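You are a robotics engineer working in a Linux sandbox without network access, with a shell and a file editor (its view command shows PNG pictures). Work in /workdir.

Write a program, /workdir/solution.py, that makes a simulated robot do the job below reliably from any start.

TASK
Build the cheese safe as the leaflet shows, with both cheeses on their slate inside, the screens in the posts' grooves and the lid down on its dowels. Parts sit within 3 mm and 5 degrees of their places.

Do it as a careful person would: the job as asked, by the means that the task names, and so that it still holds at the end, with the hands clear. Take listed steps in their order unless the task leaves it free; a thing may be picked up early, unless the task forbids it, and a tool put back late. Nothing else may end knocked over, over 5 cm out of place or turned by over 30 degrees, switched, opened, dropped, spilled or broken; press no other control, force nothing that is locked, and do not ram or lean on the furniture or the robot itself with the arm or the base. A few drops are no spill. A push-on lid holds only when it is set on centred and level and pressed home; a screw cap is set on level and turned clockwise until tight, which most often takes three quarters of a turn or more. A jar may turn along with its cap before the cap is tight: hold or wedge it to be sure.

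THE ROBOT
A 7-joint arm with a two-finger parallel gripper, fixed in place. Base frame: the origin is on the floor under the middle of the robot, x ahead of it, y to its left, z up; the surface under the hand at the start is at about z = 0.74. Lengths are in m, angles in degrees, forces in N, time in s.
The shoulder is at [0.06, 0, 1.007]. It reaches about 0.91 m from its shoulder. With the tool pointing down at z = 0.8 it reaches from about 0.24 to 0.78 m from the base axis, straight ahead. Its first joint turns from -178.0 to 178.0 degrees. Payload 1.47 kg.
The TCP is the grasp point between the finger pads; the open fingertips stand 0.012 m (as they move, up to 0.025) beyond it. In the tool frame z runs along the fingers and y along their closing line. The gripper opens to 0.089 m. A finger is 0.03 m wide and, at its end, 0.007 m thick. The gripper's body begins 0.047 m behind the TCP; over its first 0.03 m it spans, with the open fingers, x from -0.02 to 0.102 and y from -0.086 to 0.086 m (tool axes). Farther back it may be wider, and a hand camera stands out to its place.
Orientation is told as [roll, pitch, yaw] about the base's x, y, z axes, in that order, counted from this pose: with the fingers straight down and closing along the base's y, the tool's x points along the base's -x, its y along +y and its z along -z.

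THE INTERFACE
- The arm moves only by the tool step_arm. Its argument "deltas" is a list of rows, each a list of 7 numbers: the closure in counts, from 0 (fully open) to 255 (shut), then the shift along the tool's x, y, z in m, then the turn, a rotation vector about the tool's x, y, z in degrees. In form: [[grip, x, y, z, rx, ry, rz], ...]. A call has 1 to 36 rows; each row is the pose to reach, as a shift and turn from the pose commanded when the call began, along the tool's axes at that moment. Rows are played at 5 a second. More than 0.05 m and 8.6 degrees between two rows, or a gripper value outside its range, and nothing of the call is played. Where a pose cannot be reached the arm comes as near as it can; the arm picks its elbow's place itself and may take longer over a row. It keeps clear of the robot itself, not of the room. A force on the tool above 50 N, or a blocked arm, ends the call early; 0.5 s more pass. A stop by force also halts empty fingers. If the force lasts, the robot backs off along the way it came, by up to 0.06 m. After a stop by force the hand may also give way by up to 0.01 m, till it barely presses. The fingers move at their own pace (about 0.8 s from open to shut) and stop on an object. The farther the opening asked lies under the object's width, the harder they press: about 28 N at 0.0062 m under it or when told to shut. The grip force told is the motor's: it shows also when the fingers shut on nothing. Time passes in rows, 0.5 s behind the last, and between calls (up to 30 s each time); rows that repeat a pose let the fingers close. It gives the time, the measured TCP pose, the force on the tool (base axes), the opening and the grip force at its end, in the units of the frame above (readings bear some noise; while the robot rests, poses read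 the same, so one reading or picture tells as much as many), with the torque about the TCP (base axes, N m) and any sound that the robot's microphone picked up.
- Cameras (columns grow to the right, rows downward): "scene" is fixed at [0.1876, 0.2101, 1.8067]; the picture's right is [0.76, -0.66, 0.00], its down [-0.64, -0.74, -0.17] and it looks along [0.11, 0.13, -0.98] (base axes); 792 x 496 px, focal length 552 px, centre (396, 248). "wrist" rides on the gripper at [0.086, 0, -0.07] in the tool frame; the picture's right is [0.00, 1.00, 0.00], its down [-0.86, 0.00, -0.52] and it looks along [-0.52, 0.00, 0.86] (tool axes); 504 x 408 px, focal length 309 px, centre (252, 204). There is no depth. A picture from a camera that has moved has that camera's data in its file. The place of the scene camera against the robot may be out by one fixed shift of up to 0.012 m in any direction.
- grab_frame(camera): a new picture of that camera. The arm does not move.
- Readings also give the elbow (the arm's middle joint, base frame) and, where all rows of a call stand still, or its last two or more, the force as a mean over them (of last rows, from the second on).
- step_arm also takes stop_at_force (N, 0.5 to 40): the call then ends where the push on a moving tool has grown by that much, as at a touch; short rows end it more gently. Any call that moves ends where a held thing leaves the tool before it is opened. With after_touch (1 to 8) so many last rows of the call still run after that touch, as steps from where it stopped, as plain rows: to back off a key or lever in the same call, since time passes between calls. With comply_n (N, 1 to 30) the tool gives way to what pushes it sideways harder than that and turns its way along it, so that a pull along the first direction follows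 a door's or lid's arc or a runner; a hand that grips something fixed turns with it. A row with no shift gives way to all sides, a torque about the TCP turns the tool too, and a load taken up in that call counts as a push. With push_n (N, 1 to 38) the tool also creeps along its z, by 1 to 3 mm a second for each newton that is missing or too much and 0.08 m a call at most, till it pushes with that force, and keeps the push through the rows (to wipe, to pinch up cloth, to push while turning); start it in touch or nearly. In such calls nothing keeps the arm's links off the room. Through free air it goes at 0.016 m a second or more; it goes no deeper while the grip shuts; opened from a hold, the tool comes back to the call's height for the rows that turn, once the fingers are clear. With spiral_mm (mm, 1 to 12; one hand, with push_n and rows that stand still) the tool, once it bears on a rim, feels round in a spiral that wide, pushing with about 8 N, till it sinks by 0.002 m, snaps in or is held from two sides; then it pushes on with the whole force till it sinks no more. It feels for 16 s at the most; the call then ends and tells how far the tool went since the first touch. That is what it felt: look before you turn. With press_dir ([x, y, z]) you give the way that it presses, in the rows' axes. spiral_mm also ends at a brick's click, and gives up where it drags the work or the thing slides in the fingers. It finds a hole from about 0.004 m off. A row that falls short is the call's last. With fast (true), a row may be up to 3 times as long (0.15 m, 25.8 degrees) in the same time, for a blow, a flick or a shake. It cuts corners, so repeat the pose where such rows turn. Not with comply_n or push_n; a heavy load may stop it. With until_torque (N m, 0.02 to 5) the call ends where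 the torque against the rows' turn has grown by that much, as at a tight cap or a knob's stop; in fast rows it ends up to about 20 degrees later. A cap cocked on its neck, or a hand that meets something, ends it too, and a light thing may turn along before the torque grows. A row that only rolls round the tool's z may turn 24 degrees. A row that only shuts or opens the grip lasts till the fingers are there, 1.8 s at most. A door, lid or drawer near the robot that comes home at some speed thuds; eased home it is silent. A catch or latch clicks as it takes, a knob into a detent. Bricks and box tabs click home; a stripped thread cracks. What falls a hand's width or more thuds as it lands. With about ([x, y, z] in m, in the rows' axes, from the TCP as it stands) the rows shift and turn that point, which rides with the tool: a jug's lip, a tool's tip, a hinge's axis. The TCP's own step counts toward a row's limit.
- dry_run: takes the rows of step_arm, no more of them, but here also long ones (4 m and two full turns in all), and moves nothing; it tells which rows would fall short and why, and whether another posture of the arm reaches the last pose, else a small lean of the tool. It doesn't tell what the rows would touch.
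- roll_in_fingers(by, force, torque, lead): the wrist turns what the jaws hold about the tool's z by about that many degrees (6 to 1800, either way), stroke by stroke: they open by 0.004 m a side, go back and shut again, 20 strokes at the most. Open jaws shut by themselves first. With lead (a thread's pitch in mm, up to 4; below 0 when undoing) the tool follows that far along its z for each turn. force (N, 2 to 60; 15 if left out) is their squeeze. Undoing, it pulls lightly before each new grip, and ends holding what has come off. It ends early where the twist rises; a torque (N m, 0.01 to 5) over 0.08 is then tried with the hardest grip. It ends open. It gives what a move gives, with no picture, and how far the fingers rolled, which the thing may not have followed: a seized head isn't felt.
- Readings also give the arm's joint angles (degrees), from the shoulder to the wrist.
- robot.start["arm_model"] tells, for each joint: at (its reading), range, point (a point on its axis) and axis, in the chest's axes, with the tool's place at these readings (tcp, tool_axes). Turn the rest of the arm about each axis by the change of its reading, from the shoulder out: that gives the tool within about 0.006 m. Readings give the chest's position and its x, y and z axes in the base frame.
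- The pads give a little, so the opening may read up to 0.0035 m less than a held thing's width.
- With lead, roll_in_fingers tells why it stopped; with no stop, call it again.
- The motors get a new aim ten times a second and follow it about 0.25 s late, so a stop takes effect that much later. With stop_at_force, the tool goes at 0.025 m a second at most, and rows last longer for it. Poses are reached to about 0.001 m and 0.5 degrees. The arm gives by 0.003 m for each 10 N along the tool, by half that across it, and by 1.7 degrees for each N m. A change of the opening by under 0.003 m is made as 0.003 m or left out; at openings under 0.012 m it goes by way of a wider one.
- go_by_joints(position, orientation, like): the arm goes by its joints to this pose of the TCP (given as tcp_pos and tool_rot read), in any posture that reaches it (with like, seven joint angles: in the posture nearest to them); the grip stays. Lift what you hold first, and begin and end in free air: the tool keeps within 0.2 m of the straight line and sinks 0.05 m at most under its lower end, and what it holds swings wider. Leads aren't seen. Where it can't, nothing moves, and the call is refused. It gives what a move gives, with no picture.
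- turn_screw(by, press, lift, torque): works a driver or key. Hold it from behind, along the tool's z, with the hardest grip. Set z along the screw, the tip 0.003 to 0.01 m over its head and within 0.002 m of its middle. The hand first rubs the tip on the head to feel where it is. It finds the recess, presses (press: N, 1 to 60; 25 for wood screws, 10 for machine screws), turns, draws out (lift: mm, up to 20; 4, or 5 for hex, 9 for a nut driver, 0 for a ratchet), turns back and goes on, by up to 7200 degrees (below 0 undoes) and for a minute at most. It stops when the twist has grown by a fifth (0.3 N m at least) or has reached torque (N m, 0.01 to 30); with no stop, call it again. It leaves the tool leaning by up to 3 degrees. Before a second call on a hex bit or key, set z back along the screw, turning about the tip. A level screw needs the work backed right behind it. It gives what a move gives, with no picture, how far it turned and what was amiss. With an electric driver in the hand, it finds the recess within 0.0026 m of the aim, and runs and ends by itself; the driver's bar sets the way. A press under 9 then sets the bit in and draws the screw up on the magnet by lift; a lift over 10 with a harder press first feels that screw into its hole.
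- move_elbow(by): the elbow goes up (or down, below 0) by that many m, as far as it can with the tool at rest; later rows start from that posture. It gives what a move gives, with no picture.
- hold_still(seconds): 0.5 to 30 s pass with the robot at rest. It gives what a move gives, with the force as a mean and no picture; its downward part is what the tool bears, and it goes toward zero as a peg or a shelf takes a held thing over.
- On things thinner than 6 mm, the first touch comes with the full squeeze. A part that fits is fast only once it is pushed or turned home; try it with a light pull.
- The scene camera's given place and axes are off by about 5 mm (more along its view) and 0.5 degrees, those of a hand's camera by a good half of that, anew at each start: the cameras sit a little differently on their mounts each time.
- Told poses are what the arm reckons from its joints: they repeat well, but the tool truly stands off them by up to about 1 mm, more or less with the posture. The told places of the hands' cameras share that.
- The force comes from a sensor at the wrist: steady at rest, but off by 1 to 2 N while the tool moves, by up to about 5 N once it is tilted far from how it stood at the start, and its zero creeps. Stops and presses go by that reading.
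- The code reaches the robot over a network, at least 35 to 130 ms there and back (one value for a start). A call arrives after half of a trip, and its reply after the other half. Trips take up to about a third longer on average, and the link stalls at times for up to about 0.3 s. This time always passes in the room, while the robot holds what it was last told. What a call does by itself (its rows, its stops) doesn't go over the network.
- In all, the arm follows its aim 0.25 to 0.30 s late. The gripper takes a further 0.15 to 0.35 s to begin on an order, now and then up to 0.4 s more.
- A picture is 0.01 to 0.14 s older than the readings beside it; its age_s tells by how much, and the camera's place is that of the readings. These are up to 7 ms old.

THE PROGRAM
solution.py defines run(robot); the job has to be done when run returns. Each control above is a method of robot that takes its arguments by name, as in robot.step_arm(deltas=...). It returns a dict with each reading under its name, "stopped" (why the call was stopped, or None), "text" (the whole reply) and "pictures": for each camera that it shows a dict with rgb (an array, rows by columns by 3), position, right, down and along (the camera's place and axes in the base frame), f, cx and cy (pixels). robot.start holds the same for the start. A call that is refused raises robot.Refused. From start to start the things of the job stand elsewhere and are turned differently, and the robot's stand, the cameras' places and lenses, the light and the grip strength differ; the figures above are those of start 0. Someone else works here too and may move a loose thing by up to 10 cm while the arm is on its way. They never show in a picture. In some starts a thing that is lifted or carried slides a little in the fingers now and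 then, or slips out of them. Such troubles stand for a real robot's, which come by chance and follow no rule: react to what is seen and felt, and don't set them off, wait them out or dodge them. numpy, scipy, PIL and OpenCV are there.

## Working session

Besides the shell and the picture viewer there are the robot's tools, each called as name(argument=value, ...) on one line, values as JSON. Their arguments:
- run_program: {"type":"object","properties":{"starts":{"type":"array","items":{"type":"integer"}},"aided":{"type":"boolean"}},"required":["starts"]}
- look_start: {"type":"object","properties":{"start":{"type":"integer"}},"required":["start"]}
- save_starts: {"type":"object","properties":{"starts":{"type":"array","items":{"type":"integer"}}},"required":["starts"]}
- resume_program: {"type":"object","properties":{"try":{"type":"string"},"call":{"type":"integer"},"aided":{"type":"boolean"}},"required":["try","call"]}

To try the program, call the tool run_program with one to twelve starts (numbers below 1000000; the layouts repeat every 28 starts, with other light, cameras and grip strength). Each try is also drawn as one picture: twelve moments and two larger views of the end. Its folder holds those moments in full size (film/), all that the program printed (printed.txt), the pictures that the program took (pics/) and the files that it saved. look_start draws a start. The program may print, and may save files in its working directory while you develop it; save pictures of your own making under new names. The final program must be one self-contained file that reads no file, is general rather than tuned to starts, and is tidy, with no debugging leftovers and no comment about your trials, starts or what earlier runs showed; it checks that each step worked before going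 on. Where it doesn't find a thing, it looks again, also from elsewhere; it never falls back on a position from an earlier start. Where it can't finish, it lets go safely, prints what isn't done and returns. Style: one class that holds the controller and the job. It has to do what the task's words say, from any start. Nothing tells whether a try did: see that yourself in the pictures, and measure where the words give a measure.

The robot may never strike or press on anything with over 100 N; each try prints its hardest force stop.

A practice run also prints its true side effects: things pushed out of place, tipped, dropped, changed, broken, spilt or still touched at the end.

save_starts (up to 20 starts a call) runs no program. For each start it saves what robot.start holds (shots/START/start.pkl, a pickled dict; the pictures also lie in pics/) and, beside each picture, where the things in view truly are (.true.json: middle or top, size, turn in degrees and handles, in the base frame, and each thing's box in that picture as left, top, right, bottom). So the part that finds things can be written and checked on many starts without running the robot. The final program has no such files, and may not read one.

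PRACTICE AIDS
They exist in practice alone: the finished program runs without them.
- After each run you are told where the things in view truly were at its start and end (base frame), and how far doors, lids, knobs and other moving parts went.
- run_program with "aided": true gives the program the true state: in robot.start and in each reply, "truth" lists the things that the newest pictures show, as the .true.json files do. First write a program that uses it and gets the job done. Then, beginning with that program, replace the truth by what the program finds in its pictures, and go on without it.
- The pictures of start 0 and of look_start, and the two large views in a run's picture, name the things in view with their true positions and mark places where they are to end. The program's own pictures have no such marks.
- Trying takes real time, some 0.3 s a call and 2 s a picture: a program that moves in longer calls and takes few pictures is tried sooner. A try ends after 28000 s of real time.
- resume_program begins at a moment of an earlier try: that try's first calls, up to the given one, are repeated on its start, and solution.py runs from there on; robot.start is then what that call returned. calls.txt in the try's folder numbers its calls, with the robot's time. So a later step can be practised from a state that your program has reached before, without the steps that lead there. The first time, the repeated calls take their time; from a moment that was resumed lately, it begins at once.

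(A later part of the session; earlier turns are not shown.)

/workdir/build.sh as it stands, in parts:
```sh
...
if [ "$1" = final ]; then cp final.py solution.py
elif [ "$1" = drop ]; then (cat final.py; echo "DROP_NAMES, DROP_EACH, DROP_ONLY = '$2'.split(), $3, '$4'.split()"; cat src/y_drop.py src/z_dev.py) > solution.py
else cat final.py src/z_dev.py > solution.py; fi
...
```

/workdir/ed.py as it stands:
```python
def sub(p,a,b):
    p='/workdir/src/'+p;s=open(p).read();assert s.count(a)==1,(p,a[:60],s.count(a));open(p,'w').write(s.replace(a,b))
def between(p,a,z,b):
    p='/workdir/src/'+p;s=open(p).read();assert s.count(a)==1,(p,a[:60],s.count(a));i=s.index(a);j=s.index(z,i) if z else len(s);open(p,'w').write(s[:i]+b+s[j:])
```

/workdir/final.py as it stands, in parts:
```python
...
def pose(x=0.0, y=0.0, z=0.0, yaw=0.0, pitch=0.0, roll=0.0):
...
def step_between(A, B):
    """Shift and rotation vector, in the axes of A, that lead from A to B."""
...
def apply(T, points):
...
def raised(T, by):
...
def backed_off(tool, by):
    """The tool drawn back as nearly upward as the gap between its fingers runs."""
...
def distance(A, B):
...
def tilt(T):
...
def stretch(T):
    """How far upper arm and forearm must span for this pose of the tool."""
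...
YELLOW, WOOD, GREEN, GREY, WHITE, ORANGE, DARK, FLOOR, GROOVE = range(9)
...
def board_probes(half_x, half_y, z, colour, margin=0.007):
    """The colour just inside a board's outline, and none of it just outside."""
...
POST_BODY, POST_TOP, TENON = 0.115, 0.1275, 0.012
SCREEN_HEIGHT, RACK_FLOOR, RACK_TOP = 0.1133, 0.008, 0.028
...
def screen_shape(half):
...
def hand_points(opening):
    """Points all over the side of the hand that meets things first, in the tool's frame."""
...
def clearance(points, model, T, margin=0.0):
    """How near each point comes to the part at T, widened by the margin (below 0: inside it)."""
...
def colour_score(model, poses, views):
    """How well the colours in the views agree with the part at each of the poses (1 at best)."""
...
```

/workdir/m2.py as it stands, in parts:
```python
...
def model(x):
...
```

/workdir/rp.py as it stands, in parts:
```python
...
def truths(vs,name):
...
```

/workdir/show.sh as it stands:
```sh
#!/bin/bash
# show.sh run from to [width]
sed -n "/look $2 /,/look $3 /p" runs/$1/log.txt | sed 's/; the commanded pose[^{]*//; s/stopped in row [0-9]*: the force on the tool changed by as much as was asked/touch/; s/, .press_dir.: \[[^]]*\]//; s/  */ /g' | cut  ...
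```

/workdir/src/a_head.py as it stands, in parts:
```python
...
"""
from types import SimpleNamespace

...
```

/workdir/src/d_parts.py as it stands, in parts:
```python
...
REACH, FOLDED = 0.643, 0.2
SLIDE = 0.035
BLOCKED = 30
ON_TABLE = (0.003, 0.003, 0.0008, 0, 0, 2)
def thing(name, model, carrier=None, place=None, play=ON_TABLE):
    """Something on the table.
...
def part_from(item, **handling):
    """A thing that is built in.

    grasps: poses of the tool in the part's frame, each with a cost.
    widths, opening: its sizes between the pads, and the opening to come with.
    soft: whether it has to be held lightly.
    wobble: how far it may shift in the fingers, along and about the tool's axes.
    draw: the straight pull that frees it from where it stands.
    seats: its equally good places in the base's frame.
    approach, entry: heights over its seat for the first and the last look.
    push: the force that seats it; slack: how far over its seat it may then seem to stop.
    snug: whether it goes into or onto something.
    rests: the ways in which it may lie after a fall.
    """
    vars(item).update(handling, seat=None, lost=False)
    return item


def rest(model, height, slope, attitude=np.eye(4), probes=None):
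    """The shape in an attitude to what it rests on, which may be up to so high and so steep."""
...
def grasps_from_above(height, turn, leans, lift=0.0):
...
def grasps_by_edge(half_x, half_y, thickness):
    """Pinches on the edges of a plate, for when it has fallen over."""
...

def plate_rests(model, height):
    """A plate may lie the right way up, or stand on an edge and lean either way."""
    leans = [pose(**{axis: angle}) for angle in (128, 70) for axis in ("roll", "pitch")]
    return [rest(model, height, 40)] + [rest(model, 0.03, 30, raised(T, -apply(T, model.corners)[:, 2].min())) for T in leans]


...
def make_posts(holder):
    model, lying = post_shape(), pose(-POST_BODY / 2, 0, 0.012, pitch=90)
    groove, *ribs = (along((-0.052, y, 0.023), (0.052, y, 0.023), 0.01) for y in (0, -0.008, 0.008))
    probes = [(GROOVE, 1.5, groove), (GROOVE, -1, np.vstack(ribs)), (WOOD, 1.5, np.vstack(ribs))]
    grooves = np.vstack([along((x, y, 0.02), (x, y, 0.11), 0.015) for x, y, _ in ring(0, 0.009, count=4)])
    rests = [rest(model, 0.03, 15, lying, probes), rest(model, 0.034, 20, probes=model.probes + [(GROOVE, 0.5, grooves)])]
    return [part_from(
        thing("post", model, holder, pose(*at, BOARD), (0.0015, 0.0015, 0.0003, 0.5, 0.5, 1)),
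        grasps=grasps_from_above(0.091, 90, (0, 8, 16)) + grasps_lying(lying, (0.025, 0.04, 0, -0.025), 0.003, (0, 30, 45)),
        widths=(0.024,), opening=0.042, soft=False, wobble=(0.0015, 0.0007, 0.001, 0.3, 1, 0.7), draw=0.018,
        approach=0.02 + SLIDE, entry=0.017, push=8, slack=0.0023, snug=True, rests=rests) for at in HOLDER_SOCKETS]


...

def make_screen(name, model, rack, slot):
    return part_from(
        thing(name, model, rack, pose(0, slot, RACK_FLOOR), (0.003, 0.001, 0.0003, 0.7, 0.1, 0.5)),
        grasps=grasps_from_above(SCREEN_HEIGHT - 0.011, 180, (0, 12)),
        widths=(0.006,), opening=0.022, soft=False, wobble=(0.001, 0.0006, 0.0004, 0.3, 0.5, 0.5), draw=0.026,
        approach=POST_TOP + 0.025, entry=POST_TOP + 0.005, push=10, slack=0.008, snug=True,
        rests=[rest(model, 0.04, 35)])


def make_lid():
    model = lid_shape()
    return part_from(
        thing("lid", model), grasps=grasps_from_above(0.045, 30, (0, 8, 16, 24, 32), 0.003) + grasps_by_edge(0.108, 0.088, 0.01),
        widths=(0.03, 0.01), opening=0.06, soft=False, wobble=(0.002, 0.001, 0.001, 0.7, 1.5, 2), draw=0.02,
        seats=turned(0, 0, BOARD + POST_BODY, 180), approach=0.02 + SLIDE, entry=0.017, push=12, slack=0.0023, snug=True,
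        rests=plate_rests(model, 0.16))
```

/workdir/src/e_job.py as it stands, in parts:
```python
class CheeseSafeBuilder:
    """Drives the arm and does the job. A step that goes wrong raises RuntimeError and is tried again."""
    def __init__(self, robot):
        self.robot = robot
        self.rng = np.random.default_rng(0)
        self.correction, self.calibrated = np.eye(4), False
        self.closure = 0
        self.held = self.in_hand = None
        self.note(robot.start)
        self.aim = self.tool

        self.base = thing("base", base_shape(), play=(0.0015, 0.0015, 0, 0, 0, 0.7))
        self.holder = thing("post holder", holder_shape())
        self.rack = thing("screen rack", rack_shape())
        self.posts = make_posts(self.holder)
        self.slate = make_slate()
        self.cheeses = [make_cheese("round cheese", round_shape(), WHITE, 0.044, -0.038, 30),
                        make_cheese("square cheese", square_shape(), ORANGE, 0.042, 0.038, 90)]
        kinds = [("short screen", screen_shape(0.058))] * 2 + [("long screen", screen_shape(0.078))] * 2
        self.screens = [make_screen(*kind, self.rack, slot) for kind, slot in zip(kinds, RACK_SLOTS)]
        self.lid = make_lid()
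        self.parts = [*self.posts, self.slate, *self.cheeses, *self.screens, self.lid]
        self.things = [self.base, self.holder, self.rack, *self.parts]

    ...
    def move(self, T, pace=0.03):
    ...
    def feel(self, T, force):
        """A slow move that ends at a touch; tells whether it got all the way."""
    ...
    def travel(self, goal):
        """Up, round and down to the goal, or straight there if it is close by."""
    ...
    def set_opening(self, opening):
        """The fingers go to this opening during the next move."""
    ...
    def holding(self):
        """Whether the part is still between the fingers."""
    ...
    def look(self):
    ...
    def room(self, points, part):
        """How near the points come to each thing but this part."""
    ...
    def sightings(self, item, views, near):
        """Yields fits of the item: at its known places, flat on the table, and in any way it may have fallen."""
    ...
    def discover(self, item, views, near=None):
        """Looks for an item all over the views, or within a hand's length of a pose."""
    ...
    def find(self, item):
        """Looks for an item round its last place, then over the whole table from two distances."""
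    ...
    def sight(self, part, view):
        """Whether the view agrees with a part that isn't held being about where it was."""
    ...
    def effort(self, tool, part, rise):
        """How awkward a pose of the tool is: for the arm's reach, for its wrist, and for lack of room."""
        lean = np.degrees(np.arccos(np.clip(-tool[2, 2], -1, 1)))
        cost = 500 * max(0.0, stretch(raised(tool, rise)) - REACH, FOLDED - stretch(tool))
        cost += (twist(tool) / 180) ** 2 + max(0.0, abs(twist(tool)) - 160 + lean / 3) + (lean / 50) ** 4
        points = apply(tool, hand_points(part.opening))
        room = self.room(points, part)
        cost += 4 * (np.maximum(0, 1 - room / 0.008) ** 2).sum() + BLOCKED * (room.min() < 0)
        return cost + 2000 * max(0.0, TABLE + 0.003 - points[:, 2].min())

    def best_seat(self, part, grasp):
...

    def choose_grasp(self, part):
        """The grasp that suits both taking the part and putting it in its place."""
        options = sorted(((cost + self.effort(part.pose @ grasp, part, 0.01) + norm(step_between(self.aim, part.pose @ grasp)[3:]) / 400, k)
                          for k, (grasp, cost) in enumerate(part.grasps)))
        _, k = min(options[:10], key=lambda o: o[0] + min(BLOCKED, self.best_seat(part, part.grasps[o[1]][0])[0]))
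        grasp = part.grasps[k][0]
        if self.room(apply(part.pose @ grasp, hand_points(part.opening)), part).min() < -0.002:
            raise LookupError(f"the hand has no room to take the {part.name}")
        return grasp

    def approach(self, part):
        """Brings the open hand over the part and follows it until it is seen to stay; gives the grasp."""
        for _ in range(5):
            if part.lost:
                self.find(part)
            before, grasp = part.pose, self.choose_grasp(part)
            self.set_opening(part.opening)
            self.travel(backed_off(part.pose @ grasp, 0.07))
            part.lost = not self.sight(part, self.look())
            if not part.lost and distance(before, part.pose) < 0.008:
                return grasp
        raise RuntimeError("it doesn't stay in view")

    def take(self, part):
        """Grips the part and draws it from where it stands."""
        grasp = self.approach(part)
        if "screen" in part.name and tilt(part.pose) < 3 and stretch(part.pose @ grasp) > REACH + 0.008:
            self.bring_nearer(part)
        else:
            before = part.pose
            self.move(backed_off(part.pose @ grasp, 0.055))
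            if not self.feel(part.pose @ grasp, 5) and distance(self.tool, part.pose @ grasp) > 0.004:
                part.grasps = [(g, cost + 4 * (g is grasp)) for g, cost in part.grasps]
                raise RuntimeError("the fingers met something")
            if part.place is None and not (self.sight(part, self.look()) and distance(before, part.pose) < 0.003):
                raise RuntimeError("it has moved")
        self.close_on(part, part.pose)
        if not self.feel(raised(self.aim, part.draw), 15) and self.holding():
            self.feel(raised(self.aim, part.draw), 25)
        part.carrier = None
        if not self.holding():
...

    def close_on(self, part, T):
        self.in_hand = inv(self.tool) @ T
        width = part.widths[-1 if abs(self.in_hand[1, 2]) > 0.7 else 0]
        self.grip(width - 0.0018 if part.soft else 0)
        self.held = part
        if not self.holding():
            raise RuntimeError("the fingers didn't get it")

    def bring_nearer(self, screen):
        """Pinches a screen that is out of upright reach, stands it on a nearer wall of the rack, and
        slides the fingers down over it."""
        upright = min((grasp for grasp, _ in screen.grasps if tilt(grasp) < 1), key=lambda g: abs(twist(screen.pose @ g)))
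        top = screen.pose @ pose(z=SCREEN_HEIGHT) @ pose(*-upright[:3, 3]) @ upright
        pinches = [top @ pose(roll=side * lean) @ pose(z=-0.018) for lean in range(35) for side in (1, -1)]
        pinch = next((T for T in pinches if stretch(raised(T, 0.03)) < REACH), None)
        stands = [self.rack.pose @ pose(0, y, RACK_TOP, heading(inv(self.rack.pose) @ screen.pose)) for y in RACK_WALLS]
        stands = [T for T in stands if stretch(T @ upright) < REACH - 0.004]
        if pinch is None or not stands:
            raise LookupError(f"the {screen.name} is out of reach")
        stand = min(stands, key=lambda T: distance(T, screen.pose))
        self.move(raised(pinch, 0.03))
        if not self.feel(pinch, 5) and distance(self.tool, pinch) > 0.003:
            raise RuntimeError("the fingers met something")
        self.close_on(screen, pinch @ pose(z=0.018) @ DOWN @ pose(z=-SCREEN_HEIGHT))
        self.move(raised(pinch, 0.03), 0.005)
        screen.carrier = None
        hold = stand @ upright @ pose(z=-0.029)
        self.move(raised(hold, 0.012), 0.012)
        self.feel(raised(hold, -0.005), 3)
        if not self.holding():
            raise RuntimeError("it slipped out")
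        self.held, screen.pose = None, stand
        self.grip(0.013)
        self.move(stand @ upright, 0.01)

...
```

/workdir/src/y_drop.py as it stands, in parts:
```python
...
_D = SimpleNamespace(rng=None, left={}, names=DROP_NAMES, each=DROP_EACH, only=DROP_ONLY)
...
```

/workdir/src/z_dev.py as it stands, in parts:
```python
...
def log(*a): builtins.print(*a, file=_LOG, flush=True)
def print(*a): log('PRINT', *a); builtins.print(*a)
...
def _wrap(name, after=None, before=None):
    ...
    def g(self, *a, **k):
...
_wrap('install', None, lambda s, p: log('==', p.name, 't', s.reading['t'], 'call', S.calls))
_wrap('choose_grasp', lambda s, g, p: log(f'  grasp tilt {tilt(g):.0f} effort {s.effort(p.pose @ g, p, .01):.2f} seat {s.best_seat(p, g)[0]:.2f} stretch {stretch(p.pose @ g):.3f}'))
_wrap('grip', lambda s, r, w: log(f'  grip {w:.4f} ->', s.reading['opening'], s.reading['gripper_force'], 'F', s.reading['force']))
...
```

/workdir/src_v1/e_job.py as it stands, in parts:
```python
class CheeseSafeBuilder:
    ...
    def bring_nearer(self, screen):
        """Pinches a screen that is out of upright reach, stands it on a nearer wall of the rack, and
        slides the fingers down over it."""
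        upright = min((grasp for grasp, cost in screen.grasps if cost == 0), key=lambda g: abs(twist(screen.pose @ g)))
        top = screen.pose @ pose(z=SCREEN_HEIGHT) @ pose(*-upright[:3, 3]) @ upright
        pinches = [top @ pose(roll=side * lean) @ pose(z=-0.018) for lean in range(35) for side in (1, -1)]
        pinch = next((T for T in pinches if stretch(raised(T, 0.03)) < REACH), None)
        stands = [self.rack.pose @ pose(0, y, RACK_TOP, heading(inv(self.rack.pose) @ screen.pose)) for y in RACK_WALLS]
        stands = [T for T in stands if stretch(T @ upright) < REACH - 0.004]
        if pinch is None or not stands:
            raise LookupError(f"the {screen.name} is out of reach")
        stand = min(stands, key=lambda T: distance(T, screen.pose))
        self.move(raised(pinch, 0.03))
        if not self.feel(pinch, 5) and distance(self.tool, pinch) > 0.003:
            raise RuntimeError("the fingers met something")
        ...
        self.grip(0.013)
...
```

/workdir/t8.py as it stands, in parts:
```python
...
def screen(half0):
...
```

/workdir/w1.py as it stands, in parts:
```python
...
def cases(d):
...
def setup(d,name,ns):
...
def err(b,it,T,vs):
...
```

run_program(starts=[1,5,13,20,26], aided=true)

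```text
start 1: the program ran to its end; ended at 453 s after 212 calls; force stops 0; side effects: none; picture: runs/028_start1/film.png
truly, at the start (base frame, m): cheese safe base middle [0.317, 0.478, 0.75], turned -125.0 degrees; grooved post middle [-0.016, 0.6, 0.818], turned -43.0 degrees; grooved post middle [0.027, 0.561, 0.818], turned -43.0 degrees; grooved post middle [0.069, 0.522, 0.818], turned -43.0 degrees; grooved post middle [0.112, 0.482, 0.818], turned -43.0 degrees; short screen middle [0.053, 0.669, 0.805], turned -32.0 degrees; short screen middle [0.074, 0.703, 0.805], turned -32.0 degrees; long screen middle [0.095, 0.737, 0.805], turned -32.0 degrees; long screen middle [0.116, 0.771, 0.805], turned -32.0 degrees; cheese slate middle [0.378, 0.25, 0.775], turned -52.0 degrees; round cheese middle [0.598, 0.195, 0.755], turned 156.0 degrees; square cheese middle [0.478, 0.13, 0.753], turned 72.0 degrees; cheese safe lid middle [0.524, 0.343, 0.762], turned -39.0 degrees; post holder middle [0.048, 0.541, 0.75], turned -43.0 degrees; screen holder middle [0.084, 0.72, 0.754], turned -32.0 degrees
truly, at the end (base frame, m): cheese safe base middle [0.317, 0.478, 0.75], turned -125.0 degrees; grooved post middle [-0.016, 0.6, 0.818], turned -43.0 degrees; grooved post middle [0.196, -0.062, 0.058], turned -52.0 degrees; grooved post middle [0.419, 0.51, 0.818], turned -35.0 degrees; grooved post middle [0.313, 0.585, 0.818], turned 145.0 degrees; short screen middle [0.053, 0.669, 0.805], turned -32.0 degrees; short screen middle [0.074, 0.703, 0.805], turned -32.0 degrees; long screen middle [0.095, 0.737, 0.805], turned -32.0 degrees; long screen middle [0.116, 0.771, 0.805], turned -32.0 degrees; cheese slate middle [0.378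, 0.25, 0.775], turned -52.0 degrees; round cheese middle [0.598, 0.195, 0.755], turned 156.0 degrees; square cheese middle [0.478, 0.13, 0.753], turned 72.0 degrees; cheese safe lid middle [0.524, 0.343, 0.762], turned -39.0 degrees
post: PRACTICE DROP; trying again
post: PRACTICE DROP; trying again
post: PRACTICE DROP; trying again
post: the arm was stopped (stopped in row 9: the held thing left the tool; the commanded pose is now the measured one); trying again
post: the arm was stopped (stopped in row 8: the held thing left the tool; the commanded pose is now the measured one); trying again
Stopped: the post is nowhere to be seen.
Not done: post, slate, round cheese, square cheese, short screen, long screen, lid

start 5: the program ran to its end; ended at 476 s after 234 calls; force stops 0; side effects: none; picture: runs/028_start5/film.png
truly, at the start (base frame, m): cheese safe base middle [0.486, 0.437, 0.75], turned -89.0 degrees; grooved post middle [0.099, 0.559, 0.818], turned -33.0 degrees; grooved post middle [0.147, 0.527, 0.818], turned -33.0 degrees; grooved post middle [0.196, 0.495, 0.818], turned -33.0 degrees; grooved post middle [0.244, 0.463, 0.818], turned -33.0 degrees; short screen middle [0.269, 0.622, 0.805], turned -22.0 degrees; short screen middle [0.284, 0.659, 0.805], turned -22.0 degrees; long screen middle [0.299, 0.696, 0.805], turned -22.0 degrees; long screen middle [0.314, 0.733, 0.805], turned -22.0 degrees; cheese slate middle [0.553, 0.125, 0.775], turned -111.0 degrees; round cheese middle [0.416, 0.248, 0.755], turned 22.0 degrees; square cheese middle [0.668, 0.062, 0.753], turned 47.0 degrees; cheese safe lid middle [0.724, 0.232, 0.762], turned -40.0 degrees; post holder middle [0.172, 0.511, 0.75], turned -33.0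 degrees; screen holder middle [0.292, 0.678, 0.754], turned -22.0 degrees
truly, at the end (base frame, m): cheese safe base middle [0.486, 0.437, 0.75], turned -89.0 degrees; grooved post middle [0.422, 0.351, 0.818], turned -90.0 degrees; grooved post middle [0.552, 0.352, 0.818], turned 0.0 degrees; grooved post middle [0.42, 0.521, 0.818], turned 91.0 degrees; grooved post middle [0.55, 0.522, 0.818], turned -89.0 degrees; short screen middle [0.269, 0.622, 0.805], turned -22.0 degrees; short screen middle [0.284, 0.659, 0.805], turned -22.0 degrees; long screen middle [0.299, 0.696, 0.805], turned -22.0 degrees; long screen middle [0.314, 0.733, 0.805], turned -22.0 degrees; cheese slate middle [0.553, 0.125, 0.775], turned -111.0 degrees; round cheese middle [0.416, 0.248, 0.755], turned 22.0 degrees; square cheese middle [0.668, 0.062, 0.753], turned 47.0 degrees; cheese safe lid middle [0.724, 0.232, 0.762], turned -40.0 degrees; cheese safe leaflet middle [0.752, 0.589, 0.873], turned -45.0 degrees
post: PRACTICE DROP; trying again
post: PRACTICE DROP; trying again
post: PRACTICE DROP; trying again
The cheese safe is built.

start 13: the program ran to its end; ended at 447 s after 194 calls; force stops 0; side effects: none; picture: runs/028_start13/film.png
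truly, at the start (base frame, m): cheese safe base middle [0.446, 0.39, 0.75], turned 75.0 degrees; grooved post middle [0.108, 0.568, 0.818], turned -53.0 degrees; grooved post middle [0.142, 0.521, 0.818], turned -53.0 degrees; grooved post middle [0.177, 0.475, 0.818], turned -53.0 degrees; grooved post middle [0.212, 0.428, 0.818], turned -53.0 degrees; short screen middle [0.244, 0.567, 0.805], turned -55.0 degrees; short screen middle [0.276, 0.59, 0.805], turned -55.0 degrees; long screen middle [0.309, 0.613, 0.805], turned -55.0 degrees; long screen middle [0.342, 0.636, 0.805], turned -55.0 degrees; cheese slate middle [0.426, 0.091, 0.775], turned 130.0 degrees; round cheese middle [0.287, 0.2, 0.755], turned -165.0 degrees; square cheese middle [0.591, -0.019, 0.753], turned -69.0 degrees; cheese safe lid middle [0.653, 0.189, 0.762], turned -31.0 degrees; post holder middle [0.16, 0.498, 0.75], turned -53.0 degrees; screen holder middle [0.293, 0.601, 0.754], turned -55.0 degrees
truly, at the end (base frame, m): cheese safe base middle [0.446, 0.39, 0.75], turned 76.0 degrees; grooved post middle [0.108, 0.568, 0.818], turned -53.0 degrees; grooved post middle [0.217, 0.524, 0.752], turned 175.0 degrees; grooved post middle [0.403, 0.489, 0.818], turned 76.0 degrees; grooved post middle [0.53, 0.457, 0.818], turned -12.0 degrees; short screen middle [0.245, 0.571, 0.805], turned -55.0 degrees; short screen middle [0.278, 0.594, 0.805], turned -55.0 degrees; long screen middle [0.311, 0.617, 0.805], turned -55.0 degrees; long screen middle [0.343, 0.64, 0.805], turned -55.0 degrees; cheese slate middle [0.426, 0.091, 0.775], turned 130.0 degrees; round cheese middle [0.287, 0.2, 0.755], turned -165.0 degrees; square cheese middle [0.591, -0.019, 0.753],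 turned -69.0 degrees; cheese safe lid middle [0.653, 0.189, 0.762], turned -31.0 degrees; screen holder middle [0.295, 0.606, 0.754], turned -55.0 degrees; post holder middle [0.16, 0.498, 0.75], turned -53.0 degrees; cheese safe leaflet middle [0.705, 0.516, 0.873], turned -46.0 degrees
post: PRACTICE DROP; trying again
post: PRACTICE DROP; trying again
post: PRACTICE DROP; trying again
post: the fingers met something; trying again
post: the fingers met something; trying again
post: the fingers met something; trying again
Stopped: the hand has no room to take the post.
Not done: post, slate, round cheese, square cheese, short screen, long screen, lid

start 20: the program ran to its end; ended at 389 s after 186 calls; force stops 0; side effects: none; picture: runs/028_start20/film.png
truly, at the start (base frame, m): cheese safe base middle [0.338, 0.505, 0.75], turned 39.0 degrees; grooved post middle [-0.001, 0.525, 0.818], turned -48.0 degrees; grooved post middle [0.037, 0.482, 0.818], turned -48.0 degrees; grooved post middle [0.076, 0.438, 0.818], turned -48.0 degrees; grooved post middle [0.114, 0.395, 0.818], turned -48.0 degrees; short screen middle [0.181, 0.648, 0.805], turned -45.0 degrees; short screen middle [0.209, 0.677, 0.805], turned -45.0 degrees; long screen middle [0.237, 0.705, 0.805], turned -45.0 degrees; long screen middle [0.266, 0.734, 0.805], turned -45.0 degrees; cheese slate middle [0.428, 0.122, 0.775], turned 139.0 degrees; round cheese middle [0.403, 0.345, 0.755], turned 136.0 degrees; square cheese middle [0.249, 0.283, 0.753], turned 55.0 degrees; cheese safe lid middle [0.54, 0.256, 0.762], turned -45.0 degrees; post holder middle [0.057, 0.46, 0.75], turned -48.0 degrees
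truly, at the end (base frame, m): cheese safe base middle [0.338, 0.505, 0.75], turned 39.0 degrees; grooved post middle [0.208, 0.47, 0.806], turned -50.0 degrees; grooved post middle [0.234, 0.505, 0.818], turned -51.0 degrees; grooved post middle [0.445, 0.507, 0.818], turned -52.0 degrees; grooved post middle [0.364, 0.609, 0.818], turned -52.0 degrees; short screen middle [0.181, 0.648, 0.805], turned -45.0 degrees; short screen middle [0.209, 0.677, 0.805], turned -45.0 degrees; long screen middle [0.237, 0.705, 0.805], turned -45.0 degrees; long screen middle [0.266, 0.734, 0.805], turned -45.0 degrees; cheese slate middle [0.428, 0.122, 0.775], turned 139.0 degrees; round cheese middle [0.403, 0.345, 0.755], turned 136.0 degrees; square cheese middle [0.249, 0.283, 0.753], turned 55.0 degrees; cheese safe lid middle [0.54, 0.256, 0.762], turned -45.0 degrees
post: PRACTICE DROP; trying again
post: PRACTICE DROP; trying again
post: PRACTICE DROP; trying again
Stopped: the post is nowhere to be seen.
Not done: post, slate, round cheese, square cheese, short screen, long screen, lid

start 26: the program ran to its end; ended at 515 s after 236 calls; force stops 0; side effects: none; picture: runs/028_start26/film.png
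truly, at the start (base frame, m): cheese safe base middle [0.416, 0.488, 0.75], turned 130.0 degrees; grooved post middle [-0.014, 0.569, 0.818], turned -52.0 degrees; grooved post middle [0.022, 0.524, 0.818], turned -52.0 degrees; grooved post middle [0.057, 0.478, 0.818], turned -52.0 degrees; grooved post middle [0.093, 0.432, 0.818], turned -52.0 degrees; short screen middle [0.101, 0.624, 0.805], turned -39.0 degrees; short screen middle [0.126, 0.656, 0.805], turned -39.0 degrees; long screen middle [0.151, 0.687, 0.805], turned -39.0 degrees; long screen middle [0.176, 0.718, 0.805], turned -39.0 degrees; cheese slate middle [0.313, 0.293, 0.775], turned -172.0 degrees; round cheese middle [0.518, 0.112, 0.755], turned 118.0 degrees; square cheese middle [0.447, 0.067, 0.753], turned -144.0 degrees; cheese safe lid middle [0.636, 0.3, 0.762], turned -150.0 degrees; post holder middle [0.04, 0.501, 0.75], turned -52.0 degrees; screen holder middle [0.139, 0.671, 0.754], turned -39.0 degrees
truly, at the end (base frame, m): cheese safe base middle [0.416, 0.488, 0.75], turned 130.0 degrees; grooved post middle [0.42, 0.381, 0.818], turned 41.0 degrees; grooved post middle [0.312, 0.511, 0.818], turned 40.0 degrees; grooved post middle [0.52, 0.464, 0.818], turned 40.0 degrees; grooved post middle [0.411, 0.595, 0.818], turned -139.0 degrees; short screen middle [0.101, 0.624, 0.805], turned -39.0 degrees; short screen middle [0.126, 0.656, 0.805], turned -39.0 degrees; long screen middle [0.151, 0.687, 0.805], turned -39.0 degrees; long screen middle [0.176, 0.718, 0.805], turned -39.0 degrees; cheese slate middle [0.313, 0.293, 0.775], turned -172.0 degrees; round cheese middle [0.518, 0.112, 0.755], turned 118.0 degrees; square cheese middle [0.447, 0.067, 0.753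], turned -144.0 degrees; cheese safe lid middle [0.636, 0.3, 0.762], turned -150.0 degrees; cheese safe leaflet middle [0.489, 0.718, 0.873], turned -40.0 degrees
post: PRACTICE DROP; trying again
post: PRACTICE DROP; trying again
post: PRACTICE DROP; trying again
post: PRACTICE DROP; trying again
The cheese safe is built.
```

```bash
cd /workdir; python digest.py $(ls -dv runs/028_*) | grep -v "SOUND\|confirmed base\|>> find\|is built" | cut -c1-150
```

```text
runs/028_start1 64 looks
  [post L11] PRINT post: PRACTICE DROP; trying again
  [post L22] PRINT post: PRACTICE DROP; trying again
  [post L36] PRINT post: PRACTICE DROP; trying again
  [post L41] stop stopped in row 9: the held thing left the tool{} short [ -2.6  52.5 104.6   0.6 -88.6  25.5] F [0.0, -0.4, -0.1] open 0.0 t 282.7 ca
  [post L41] PRINT post: the arm was stopped (stopped in row 9: the held thing left the tool); trying again
  [post L46] stop stopped in row 8: the held thing left the tool{} short [-115.7  -80.1   40.3  105.6   37.7 -105.6] F [0.1, -0.2, -0.2] open 0.0 t 33
  [post L46] PRINT post: the arm was stopped (stopped in row 8: the held thing left the tool); trying again
  [post L50] discover post False ([0.129, 0.41, 0.939], -86, 90, '| vs truth [ 148.4 -247.5  120.7] yaw -43.5 tilt 0')
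  [post L57] discover post False ([0.129, 0.41, 0.939], -86, 90, '| vs truth [ 148.4 -247.5  120.7] yaw -43.5 tilt 0')
  [post L64] discover post False ([0.129, 0.41, 0.939], -86, 90, '| vs truth [ 148.4 -247.5  120.7] yaw -43.5 tilt 0')
  [post L64] PRINT Stopped: the post is nowhere to be seen.
  [post L64] PRINT Not done: post, slate, round cheese, square cheese, short screen, long screen, lid
runs/028_start5 65 looks
  [post L15] PRINT post: PRACTICE DROP; trying again
  [post L28] PRINT post: PRACTICE DROP; trying again
  [post L33] >> set_aside post
  [post L43] PRINT post: PRACTICE DROP; trying again
runs/028_start13 55 looks
  [post L12] PRINT post: PRACTICE DROP; trying again
  [post L19] >> work_in post
  [post L20] stop stopped in row 2: it sank and bears again, or is held from two sides{'push_n': 14, 'spiral_mm': 3, 'press_dir': [-0.8813034520649922
  [post L24] PRINT post: PRACTICE DROP; trying again
  [post L36] PRINT post: PRACTICE DROP; trying again
  [post L41] PRINT post: the fingers met something; trying again
  [post L46] PRINT post: the fingers met something; trying again
  [post L51] PRINT post: the fingers met something; trying again
  [post L55] PRINT Stopped: the hand has no room to take the post.
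  [post L55] PRINT Not done: post, slate, round cheese, square cheese, short screen, long screen, lid
runs/028_start20 61 looks
  [post L11] PRINT post: PRACTICE DROP; trying again
  [post L23] PRINT post: PRACTICE DROP; trying again
  [post L43] PRINT post: PRACTICE DROP; trying again
  [post L47] discover post False ([0.21, 0.441, 0.778], 129, 0, '| vs truth [  2.2 -29.2  29.3] yaw -0.5 tilt 25')
  [post L54] discover post False ([0.21, 0.441, 0.778], 129, 0, '| vs truth [  2.2 -29.2  29.3] yaw -0.5 tilt 25')
  [post L61] discover post False ([0.21, 0.441, 0.778], 129, 0, '| vs truth [  2.2 -29.2  29.3] yaw -0.5 tilt 25')
  [post L61] PRINT Stopped: the post is nowhere to be seen.
  [post L61] PRINT Not done: post, slate, round cheese, square cheese, short screen, long screen, lid
runs/028_start26 69 looks
  [post L11] PRINT post: PRACTICE DROP; trying again
  [post L24] PRINT post: PRACTICE DROP; trying again
  [post L35] PRINT post: PRACTICE DROP; trying again
  [post L46] PRINT post: PRACTICE DROP; trying again
  [post L55] >> work_in post
  [post L56] stop None {'push_n': 14, 'spiral_mm': 3, 'press_dir': [-0.8668967489356029, -0.002610063775757121, 0.49848090660723293]} short [ 8.   0.2
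```

```bash
cd /workdir && python mont.py v/m.jpg 3 0.9 runs/028_start13/L053.png runs/028_start13/L054.png runs/028_start13/L041.png runs/028_start20/L046.png runs/025_start3/L057.png runs/025_start23/L062.png; ./show.sh 028_start13 39 55 | grep -v "^ match" | grep -v "^ look" | cut -c1-130
```

```text
 discover post True ([0.253, 0.48, 0.753], 129, 90, '| vs truth [-0.8 0.6 0.9] yaw 44.4 tilt 90')
 grasp tilt 60 effort 42.90 seat 2.13 stretch 0.539
 stop touch{'stop_at_force': 5} short [30.5 -6.7 59.5 2.7 -1.7 -1.8] F [-0.6, -1.8, 2.7] open 0.0416 t 313.3 call 145
PRINT post: the fingers met something; trying again
 let go; in base [ 39.2 209.3 12.8]
 grip 0.0420 -> 0.0416 0.1 F [0.0, -2.1, 3.3]
 >> find post
 discover post True ([0.253, 0.48, 0.753], 129, 90, '| vs truth [-0.9 0.5 0.8] yaw 44.2 tilt 90')
 grasp tilt 60 effort 43.01 seat 2.13 stretch 0.539
 stop touch{'stop_at_force': 5} short [30.9 -6.7 59.4 2.4 -1.5 -1.7] F [0.0, -0.7, 2.0] open 0.0419 t 359.0 call 162
PRINT post: the fingers met something; trying again
 let go; in base [ 39.7 209.3 12.7]
 grip 0.0420 -> 0.0419 0.0 F [-0.2, -1.4, 3.3]
 >> find post
 discover post True ([0.253, 0.48, 0.753], 129, 90, '| vs truth [-0.4 1. 0.5] yaw 44.2 tilt 90')
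 grasp tilt 60 effort 42.82 seat 2.13 stretch 0.530
 stop touch{'stop_at_force': 5} short [27.9 -4.5 52.4 1.4 -1. -1.3] F [-1.9, -2.3, 3.5] open 0.0419 t 406.5 call 180
PRINT post: the fingers met something; trying again
 let go; in base [ 39.5 209. 12.5]
 grip 0.0420 -> 0.0419 0.2 F [-2.0, -2.3, 3.9]
 >> find post
```

View /workdir/v/m.jpg

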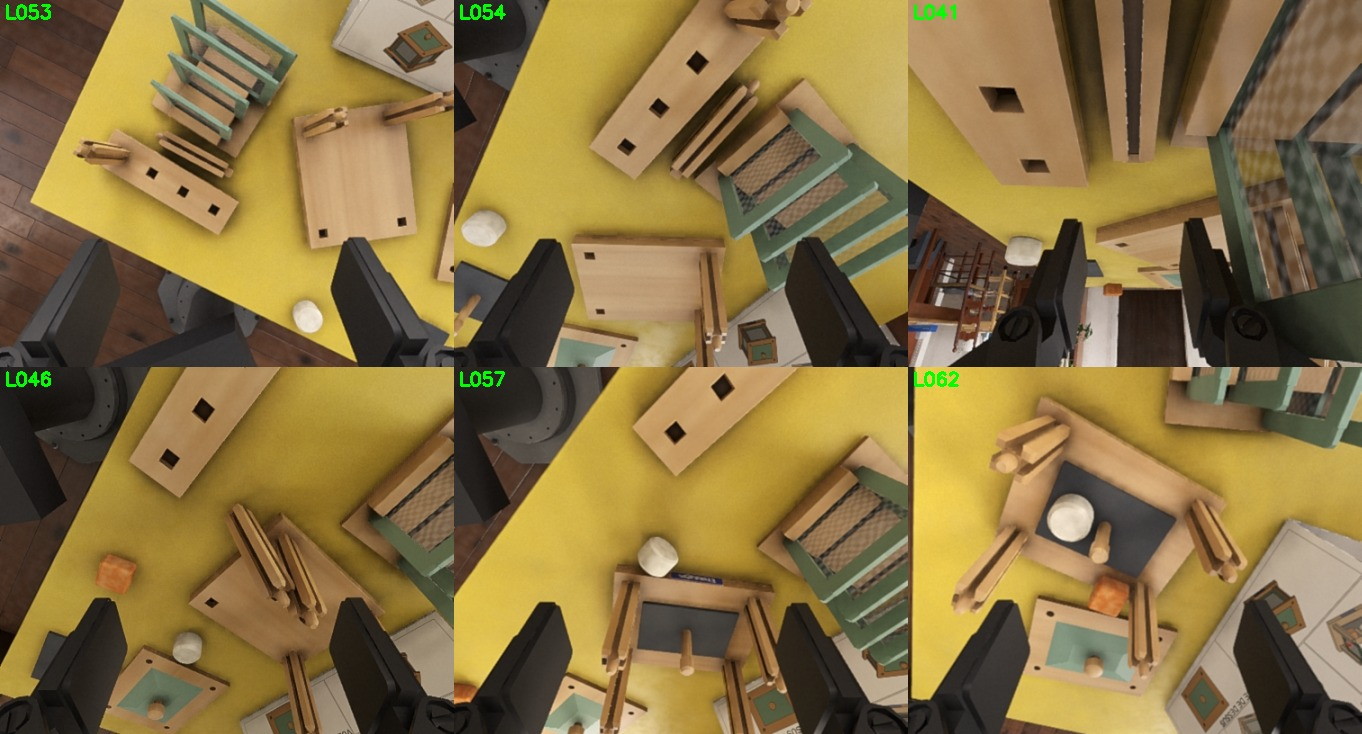

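```bash
cd /workdir && cp -r src src_v2 && python - <<'E'
from ed import *
sub('d_parts.py','''def plate_rests(model, height):''','''def makeshifts(grasp):
    """Grasps near this one that are leaned, less deep or askew, each with its skew and its added cost.

    The skew leads from the grasp to the tool's pose; the part turns by as much when the fingers shut.
    """
    def about_tips(**turn):
        return pose(z=0.014, **turn) @ pose(z=-0.014)
    return [(grasp @ about_tips(pitch=lean) @ pose(z=-back), about_tips(roll=skew), 2 + abs(lean) / 20 + 200 * back + (skew / 12) ** 2)
            for lean in (0, -20, 20) for back in (0, 0.006, 0.012) for skew in (0, -8, 8, -16, 16, -24, 24)]


def plate_rests(model, height):''')
sub('d_parts.py','''    rests = [rest(model, 0.03, 15, lying, probes), rest(model, 0.034, 20, probes=model.probes + [(GROOVE, 0.5, grooves)])]''',
'''    rests = [rest(model, 0.03, 15, lying, probes), rest(model, 0.034, 30, probes=model.probes + [(GROOVE, 0.5, grooves)])]''')
between('e_job.py','    def choose_grasp(self, part):','    def close_on(self','''    def choose_grasp(self, part):
        """The grasp that suits both taking the part and putting it in its place, and the skew to take it with."""
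        def rated(grasp, skew, cost):
            tool = part.pose @ grasp @ skew
            cost += 8 * sum(norm(step_between(tool, T) / ([0.01] * 3 + [15] * 3)) < 1 for T in part.failed)
            return cost + self.effort(tool, part, 0.01) + norm(step_between(self.aim, tool)[3:]) / 400, grasp, skew

        def best(options):
            return sorted(options, key=lambda option: option[0])[:10]
        options = best(rated(grasp, np.eye(4), cost) for grasp, cost in part.grasps)
        if options[0][0] > AWKWARD and not part.carrier:
            fingers = hand_points(part.opening)
            options = best(options + [rated(near, skew, cost + more) for grasp, cost in part.grasps for near, skew, more in makeshifts(grasp)
                                      if clearance(apply(near @ skew, fingers), part.model, np.eye(4)).min() > 0.001])
        _, grasp, skew = min(options, key=lambda o: o[0] + min(AWKWARD, self.best_seat(part, o[1])[0]))
        if self.room(apply(part.pose @ grasp @ skew, hand_points(part.opening)), part).min() < -0.002:
            raise LookupError(f"the hand has no room to take the {part.name}")
        return grasp, skew

    def approach(self, part):
        """Brings the open hand over the part and follows it until it is seen to stay; gives grasp and skew."""
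        for _ in range(5):
            if part.lost:
                self.find(part)
            before, (grasp, skew) = part.pose, self.choose_grasp(part)
            self.set_opening(part.opening)
            self.travel(backed_off(part.pose @ grasp @ skew, 0.07))
            part.lost = not self.sight(part, self.look())
            if not part.lost and distance(before, part.pose) < 0.008:
                return grasp, skew
        raise RuntimeError("it doesn't stay in view")

    def take(self, part):
        """Grips the part and draws it from where it stands."""
        grasp, skew = self.approach(part)
        before, tool = part.pose, part.pose @ grasp @ skew
        if "screen" in part.name and tilt(part.pose) < 3 and stretch(tool) > REACH + 0.008:
            self.bring_nearer(part)
        else:
            self.move(backed_off(tool, 0.055))
            if not self.feel(tool, 5) and distance(self.tool, tool) > 0.004:
                part.failed.append(tool)
                raise RuntimeError("the fingers met something")
            if part.place is None and not (self.sight(part, self.look()) and distance(before, part.pose) < 0.003):
                raise RuntimeError("it has moved")
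        self.close_on(part, part.pose @ grasp @ skew @ inv(grasp))
        if not self.feel(raised(self.aim, part.draw), 15) and self.holding():
            self.feel(raised(self.aim, part.draw), 25)
        part.carrier = None
        if not self.holding():
            raise RuntimeError("it slipped out")

''')
sub('d_parts.py','seat=None, lost=False)','seat=None, lost=False, failed=[])')
sub('d_parts.py','BLOCKED = 30','AWKWARD, BLOCKED = 12, 30')
sub('z_dev.py','''_wrap('choose_grasp', lambda s, g, p: log(f'  grasp tilt {tilt(g):.0f} effort {s.effort(p.pose @ g, p, .01):.2f} seat {s.best_seat(p, g)[0]:.2f} stretch {stretch(p.pose @ g):.3f}'))''',
'''_wrap('choose_grasp', lambda s, g, p: log(f'  grasp at {(g[0][:3,3]*1000).round()} tilt {tilt(g[0]):.0f} skew {tilt(g[1]):.0f} lean {tilt(p.pose@g[0]@g[1]):.0f} effort {s.effort(p.pose @ g[0] @ g[1], p, .01):.2f} seat {s.best_seat(p, g[0])[0]:.2f} stretch {stretch(p.pose @ g[0] @ g[1]):.3f}'))''')
E
cat w1.py
```

```text
"""offline: replay every find() of the given runs"""
from rp import *
import re
def cases(d):
    Ls=open(d+'/log.txt').read().split('\n');out=[];last=None
    for i,l in enumerate(Ls):
        if l.startswith('  >> find'):
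            name=l.split('find ')[1].strip()
            ns=[int(x.split()[1]) for x in Ls[i:i+12] if x.startswith('  look')][:3]
            if len(ns)==3: out.append((name,ns))
    return out
def setup(d,name,ns):
    vs=[L(d,n) for n in ns];b=builder()
    first=next(n for n in range(1,30) if all(T is not None for _,T in rec(d,n)['things']))
    restore(b,L(d,first));order=list(b.posts);b.assign_seats();restore(b,vs[0])
    centre=(vs[1].tool@pose(-0.07))
    it=min((t for t in b.things if t.name==name),key=lambda t:norm((t.pose-centre)[:2,3]))
    for p in b.parts:
        if distance(p.pose,p.home)>0.012: p.carrier=None
    return b,it,vs
def err(b,it,T,vs):
    mid=lambda i,T:apply(T,((i.model.corners.min(0)+i.model.corners.max(0))/2)[None])[0]
    ts=[t for t in truths(vs,it.name) if all(norm(mid(o,o.pose)-t['centre'])>.006 for o in b.others(it) if o.name==it.name)]
    if not ts: return None,None
    t=min(ts,key=lambda t:norm(mid(it,T)-t['centre']))
    return ((mid(it,T)-t['centre'])*1000).round(1),t
if __name__=='__main__':
  verbose='-v' in sys.argv
  for d in runs(*[a for a in sys.argv[1:] if a[0]!='-']):
    seen=[]
    for name,ns in cases(d):
        b,it,vs=setup(d,name,ns)
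        e,t=err(b,it,it.pose,vs)
        if t and any(norm(np.subtract(t['centre'],c))<.004 for c in seen): continue
        if t: seen.append(t['centre'])
        print(d[-11:],name,ns,t and (t['centre'],t['tilt'],t['yaw']),'from',e)
        t0=time.time()
        if verbose:
            for T,q in b.sightings(it,vs,it.pose):
                print(f'     q={q:.2f} col={colour_score(it.model,T[None],vs)[0]:.2f} tilt {tilt(T):.0f} low {apply(T,it.model.corners)[:,2].min():.3f}',err(b,it,T,vs)[0])
        else:
            ok=b.discover(it,vs,it.pose);print('    ->',ok,err(b,it,it.pose,vs)[0],f'tilt {tilt(it.pose):.0f} {time.time()-t0:.0f}s')
```

```bash
cd /workdir && python - <<'E'
from ed import *
sub('e_job.py','if options[0][0] > AWKWARD and not part.carrier:','if options[0][0] > AWKWARD and not self.stands_too_far(part, options[0][1]):')
sub('e_job.py','''    def choose_grasp(self, part):''','''    def stands_too_far(self, part, grasp):
        return "screen" in part.name and part.pose[2, 2] > 0.8 and stretch(part.pose @ grasp) > REACH + 0.008

    def choose_grasp(self, part):''')
sub('e_job.py','''if "screen" in part.name and tilt(part.pose) < 3 and stretch(tool) > REACH + 0.008:''','''if self.stands_too_far(part, grasp):''')
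sub('e_job.py','for lean in range(35) for side in (1, -1)]','for lean in range(45) for side in (1, -1)]')
sub('e_job.py','''upright = min((grasp for grasp, _ in screen.grasps if tilt(grasp) < 1), key''','''upright = min((grasp for grasp, cost in screen.grasps if cost == 0), key''')
sub('e_job.py','''        self.move(raised(hold, 0.012), 0.012)
''','''        if distance(stand, screen.pose) > 0.13:
            self.travel(raised(hold, 0.03))
        self.move(raised(hold, 0.012), 0.012)
''')
between('d_parts.py','def make_screen(','def make_lid','''def make_screen(name, half, rack, slot):
    model, flat = screen_shape(half), pose(0, -SCREEN_HEIGHT / 2, 0.003, roll=-90)
    by_edge = [(inv(flat) @ grasp @ pose(z=0.007), cost) for grasp, cost in grasps_by_edge(half, SCREEN_HEIGHT / 2, 0.006)]
    return part_from(
        thing(name, model, rack, pose(0, slot, RACK_FLOOR), (0.003, 0.001, 0.0003, 0.7, 0.1, 0.5)),
        grasps=grasps_from_above(SCREEN_HEIGHT - 0.011, 180, (0, 12)) + by_edge,
        widths=(0.006,), opening=0.022, soft=False, wobble=(0.001, 0.0006, 0.0004, 0.3, 0.5, 0.5), draw=0.026,
        approach=POST_TOP + 0.025, entry=POST_TOP + 0.005, push=10, slack=0.008, snug=True,
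        rests=[rest(model, 0.04, 35), rest(model, 0.15, 75, flat, board_probes(half, SCREEN_HEIGHT / 2, 0.003, GREEN, 0.008))])


''')
sub('e_job.py','''[("short screen", screen_shape(0.058))] * 2 + [("long screen", screen_shape(0.078))] * 2''','''[("short screen", 0.058)] * 2 + [("long screen", 0.078)] * 2''')
open('src/y_drop.py','a').write('''
_inst1 = CheeseSafeBuilder.install
def _go_on(s, p):
    try: _inst1(s, p)
    except LookupError as e:
        print('GAVE UP', e)
        if s.holding(): raise
CheeseSafeBuilder.install = _go_on
_rev0 = CheeseSafeBuilder.review
def _rev(s, ps):
    if any(p.seat is None and any(n in p.name for n in _D.names) and id(p) in _D.left for p in s.parts): raise LookupError('end of practice')
    _rev0(s, ps)
CheeseSafeBuilder.review = _rev
''')
E
cat > w5.py <<'E'
from w1 import *
for r,name,ns in [('028_start13','post',[37+1,39,40]),('025_start3','round cheese',[56,57,58]),('025_start23','square cheese',[61,62,63]),('027_start40','long screen',[70,71,72]),('028_start20','post',[45,46,47])]:
    d='runs/'+r
    cs=[c for c in cases(d) if abs(c[1][0]-ns[0])<=1]; name,ns=cs[0]
    b,it,vs=setup(d,name,ns);t0=time.time()
    ok=b.discover(it,vs,it.pose);print(r,name,ns,ok,err(b,it,it.pose,vs)[0],f'{time.time()-t0:.0f}s');t0=time.time()
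    b.aim=b.tool=vs[-1].tool
    try:
        g,k=b.choose_grasp(it);T=it.pose@g@k
        print('   grasp',(g[:3,3]*1000).round(),f'tilt {tilt(g):.0f} skew {tilt(k):.0f} lean {tilt(T):.0f} effort {b.effort(T,it,.01):.1f} room {b.room(apply(T,hand_points(it.opening)),it).min()*1000:.1f} back {b.room(apply(backed_off(T,.07),hand_points(it.opening)),it).min()*1000:.1f} seat {b.best_seat(it,g)[0]:.1f}',b.stands_too_far(it,g),f'{time.time()-t0:.0f}s')
    except LookupError as e: print(e)
E
python w5.py
```

```text
028_start13 post [38, 39, 40] True [-0.8  0.6  0.9] 6s
   grasp [-24.   0. 100.] tilt 60 skew 24 lean 37 effort 5.8 room 0.3 back -2.8 seat 2.1 False 12s
025_start3 round cheese [56, 57, 58] True [-0.1  0.4  0.4] 7s
   grasp [-8.  0. 31.] tilt 32 skew 0 lean 57 effort 2.2 room 7.9 back 40.8 seat 3.0 False 30s
025_start23 square cheese [61, 62, 63] True [-0.7 -0.1  0.2] 4s
   grasp [-23.   0.   4.] tilt 70 skew 8 lean 67 effort 5.8 room 3.2 back 7.4 seat 484.7 False 16s
027_start40 long screen [70, 71, 72] True [-0.5  0.5  0. ] 3s
   grasp [73.  0. 66.] tilt 45 skew 8 lean 26 effort 1.9 room 2.7 back 37.4 seat 46.0 False 7s
028_start20 post [45, 46, 47] False [  2.2 -29.2  29.3] 14s
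   grasp [ 0.  0. 91.] tilt 0 skew 0 lean 0 effort 0.0 room 27.9 back 41.4 seat 0.0 False 0s
```

```bash
cd /workdir && python - <<'E'
from ed import *
between('e_job.py','    def stands_too_far(self','    def approach(self','''    def stands_too_far(self, part):
        """Whether it is a screen whose top is out of reach for a hand that is in line with it."""
        nearest = min(stretch(part.pose @ grasp) for grasp, cost in part.grasps if cost < 2)
        return "screen" in part.name and part.pose[2, 2] > 0.8 and nearest > REACH + 0.008

    def choose_grasp(self, part):
        """The grasp that suits both taking the part and putting it in its place, and the skew to take it with."""
        hand = hand_points(part.opening)

        def room(tool):
            return self.room(np.vstack([apply(backed_off(tool, by), hand) for by in (0, 0.035, 0.07)]), part).min()

        def rated(grasp, skew, cost):
            tool = part.pose @ grasp @ skew
            cost += 8 * sum(norm(step_between(tool, T) / ([0.01] * 3 + [15] * 3)) < 1 for T in part.failed)
            cost += self.effort(tool, part, 0.01) + norm(step_between(self.aim, tool)[3:]) / 400
            return SimpleNamespace(grasp=grasp, skew=skew, tool=tool, cost=cost)

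        def best(options):
            return list(islice((o for o in sorted(options, key=lambda o: o.cost) if room(o.tool) > -0.002), 10))

        too_far = self.stands_too_far(part)
        options = best(rated(grasp, np.eye(4), cost) for grasp, cost in part.grasps if cost == 0 or not too_far)
        if not options or (options[0].cost > AWKWARD and not too_far):
            options = best(options + [rated(near, skew, cost + more) for grasp, cost in part.grasps
                                      for near, skew, more in makeshifts(grasp)
                                      if clearance(hand, part.model, inv(near @ skew)).min() > 0.001])
        if not options or (options[0].cost > 2 * BLOCKED and not too_far):
            raise LookupError(f"the hand can't get at the {part.name}")
        choice = min(options, key=lambda o: o.cost + min(AWKWARD, self.best_seat(part, o.grasp)[0]))
        return choice.grasp, choice.skew

''')
sub('e_job.py','if self.stands_too_far(part, grasp):','if self.stands_too_far(part):')
sub('a_head.py','from types import SimpleNamespace','from itertools import islice\nfrom types import SimpleNamespace')
sub('e_job.py','(lean / 50) ** 4','(lean / 45) ** 4')
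E
sed -i 's/b.stands_too_far(it,g)/b.stands_too_far(it)/' w5.py; python w5.py; python - <<'E'
from w1 import *
d='runs/028_start20'
b,it,vs=setup(d,'post',[45,46,47])
print([t for t in truths(vs,'post')])
for T,q in b.sightings(it,vs,it.pose):
    print(f'     q={q:.2f} col={colour_score(it.model,T[None],vs)[0]:.2f} tilt {tilt(T):.0f} low {apply(T,it.model.corners)[:,2].min():.3f}',err(b,it,T,vs)[0])
E
```

```text
028_start13 post [38, 39, 40] True [-0.8  0.6  0.9] 5s
   grasp [-30.   0. 104.] tilt 60 skew 24 lean 37 effort 5.5 room 0.9 back 0.2 seat 3.2 False 13s
025_start3 round cheese [56, 57, 58] True [-0.1  0.4  0.4] 6s
   grasp [-17.  -0.  22.] tilt 70 skew 8 lean 20 effort 0.2 room 7.7 back 33.9 seat 46.7 False 31s
025_start23 square cheese [61, 62, 63] True [-0.7 -0.1  0.2] 5s
   grasp [-23.   0.   4.] tilt 70 skew 8 lean 67 effort 7.5 room 3.2 back 7.4 seat 497.0 False 54s
027_start40 long screen [70, 71, 72] True [-0.5  0.5  0. ] 4s
   grasp [  0.   0. 102.] tilt 0 skew 0 lean 24 effort 109.8 room -0.2 back 44.1 seat 0.0 True 0s
028_start20 post [45, 46, 47] False [  2.2 -29.2  29.3] 15s
   grasp [ 0.  0. 91.] tilt 0 skew 0 lean 0 effort 0.0 room 27.9 back 41.4 seat 0.0 False 1s
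[{'name': 'grooved post', 'centre': [0.208, 0.47, 0.806], 'size': [0.024, 0.024, 0.14], 'yaw': -50.0, 'tilt': 25, 'foot_top_z': [0.737, 0.874]}, {'name': 'grooved post', 'centre': [0.234, 0.505, 0.818], 'size': [0.024, 0.024, 0.14], 'yaw': -51.0, 'tilt': 4, 'foot_top_z': [0.748, 0.889]}, {'name': 'grooved post', 'centre': [0.445, 0.507, 0.818], 'size': [0.024, 0.024, 0.14], 'yaw': -52.0, 'tilt': 0, 'foot_top_z': [0.748, 0.887]}, {'name': 'grooved post', 'centre': [0.364, 0.609, 0.818], 'size': [0.024, 0.024, 0.14], 'yaw': -52.0, 'tilt': 0, 'foot_top_z': [0.748, 0.887]}]
     q=0.22 col=0.23 tilt 0 low 0.748 [-213.8   55.    11.9]
     q=0.15 col=0.65 tilt 1 low 0.748 [103.1 -68.5  11.7]
     q=0.44 col=0.90 tilt 0 low 0.728 [ 9.8 10.6 -8.3]
     q=0.41 col=0.85 tilt 0 low 0.728 [ 3.6 11.5 -8.3]
     q=0.45 col=0.89 tilt 0 low 0.728 [ 9.7 10.6 -8.3]
     q=0.19 col=0.90 tilt 83 low 0.765 [ 28.5   4.1 -21.2]
     q=0.21 col=0.88 tilt 90 low 0.756 [ 34.9   2.2 -35.9]
```

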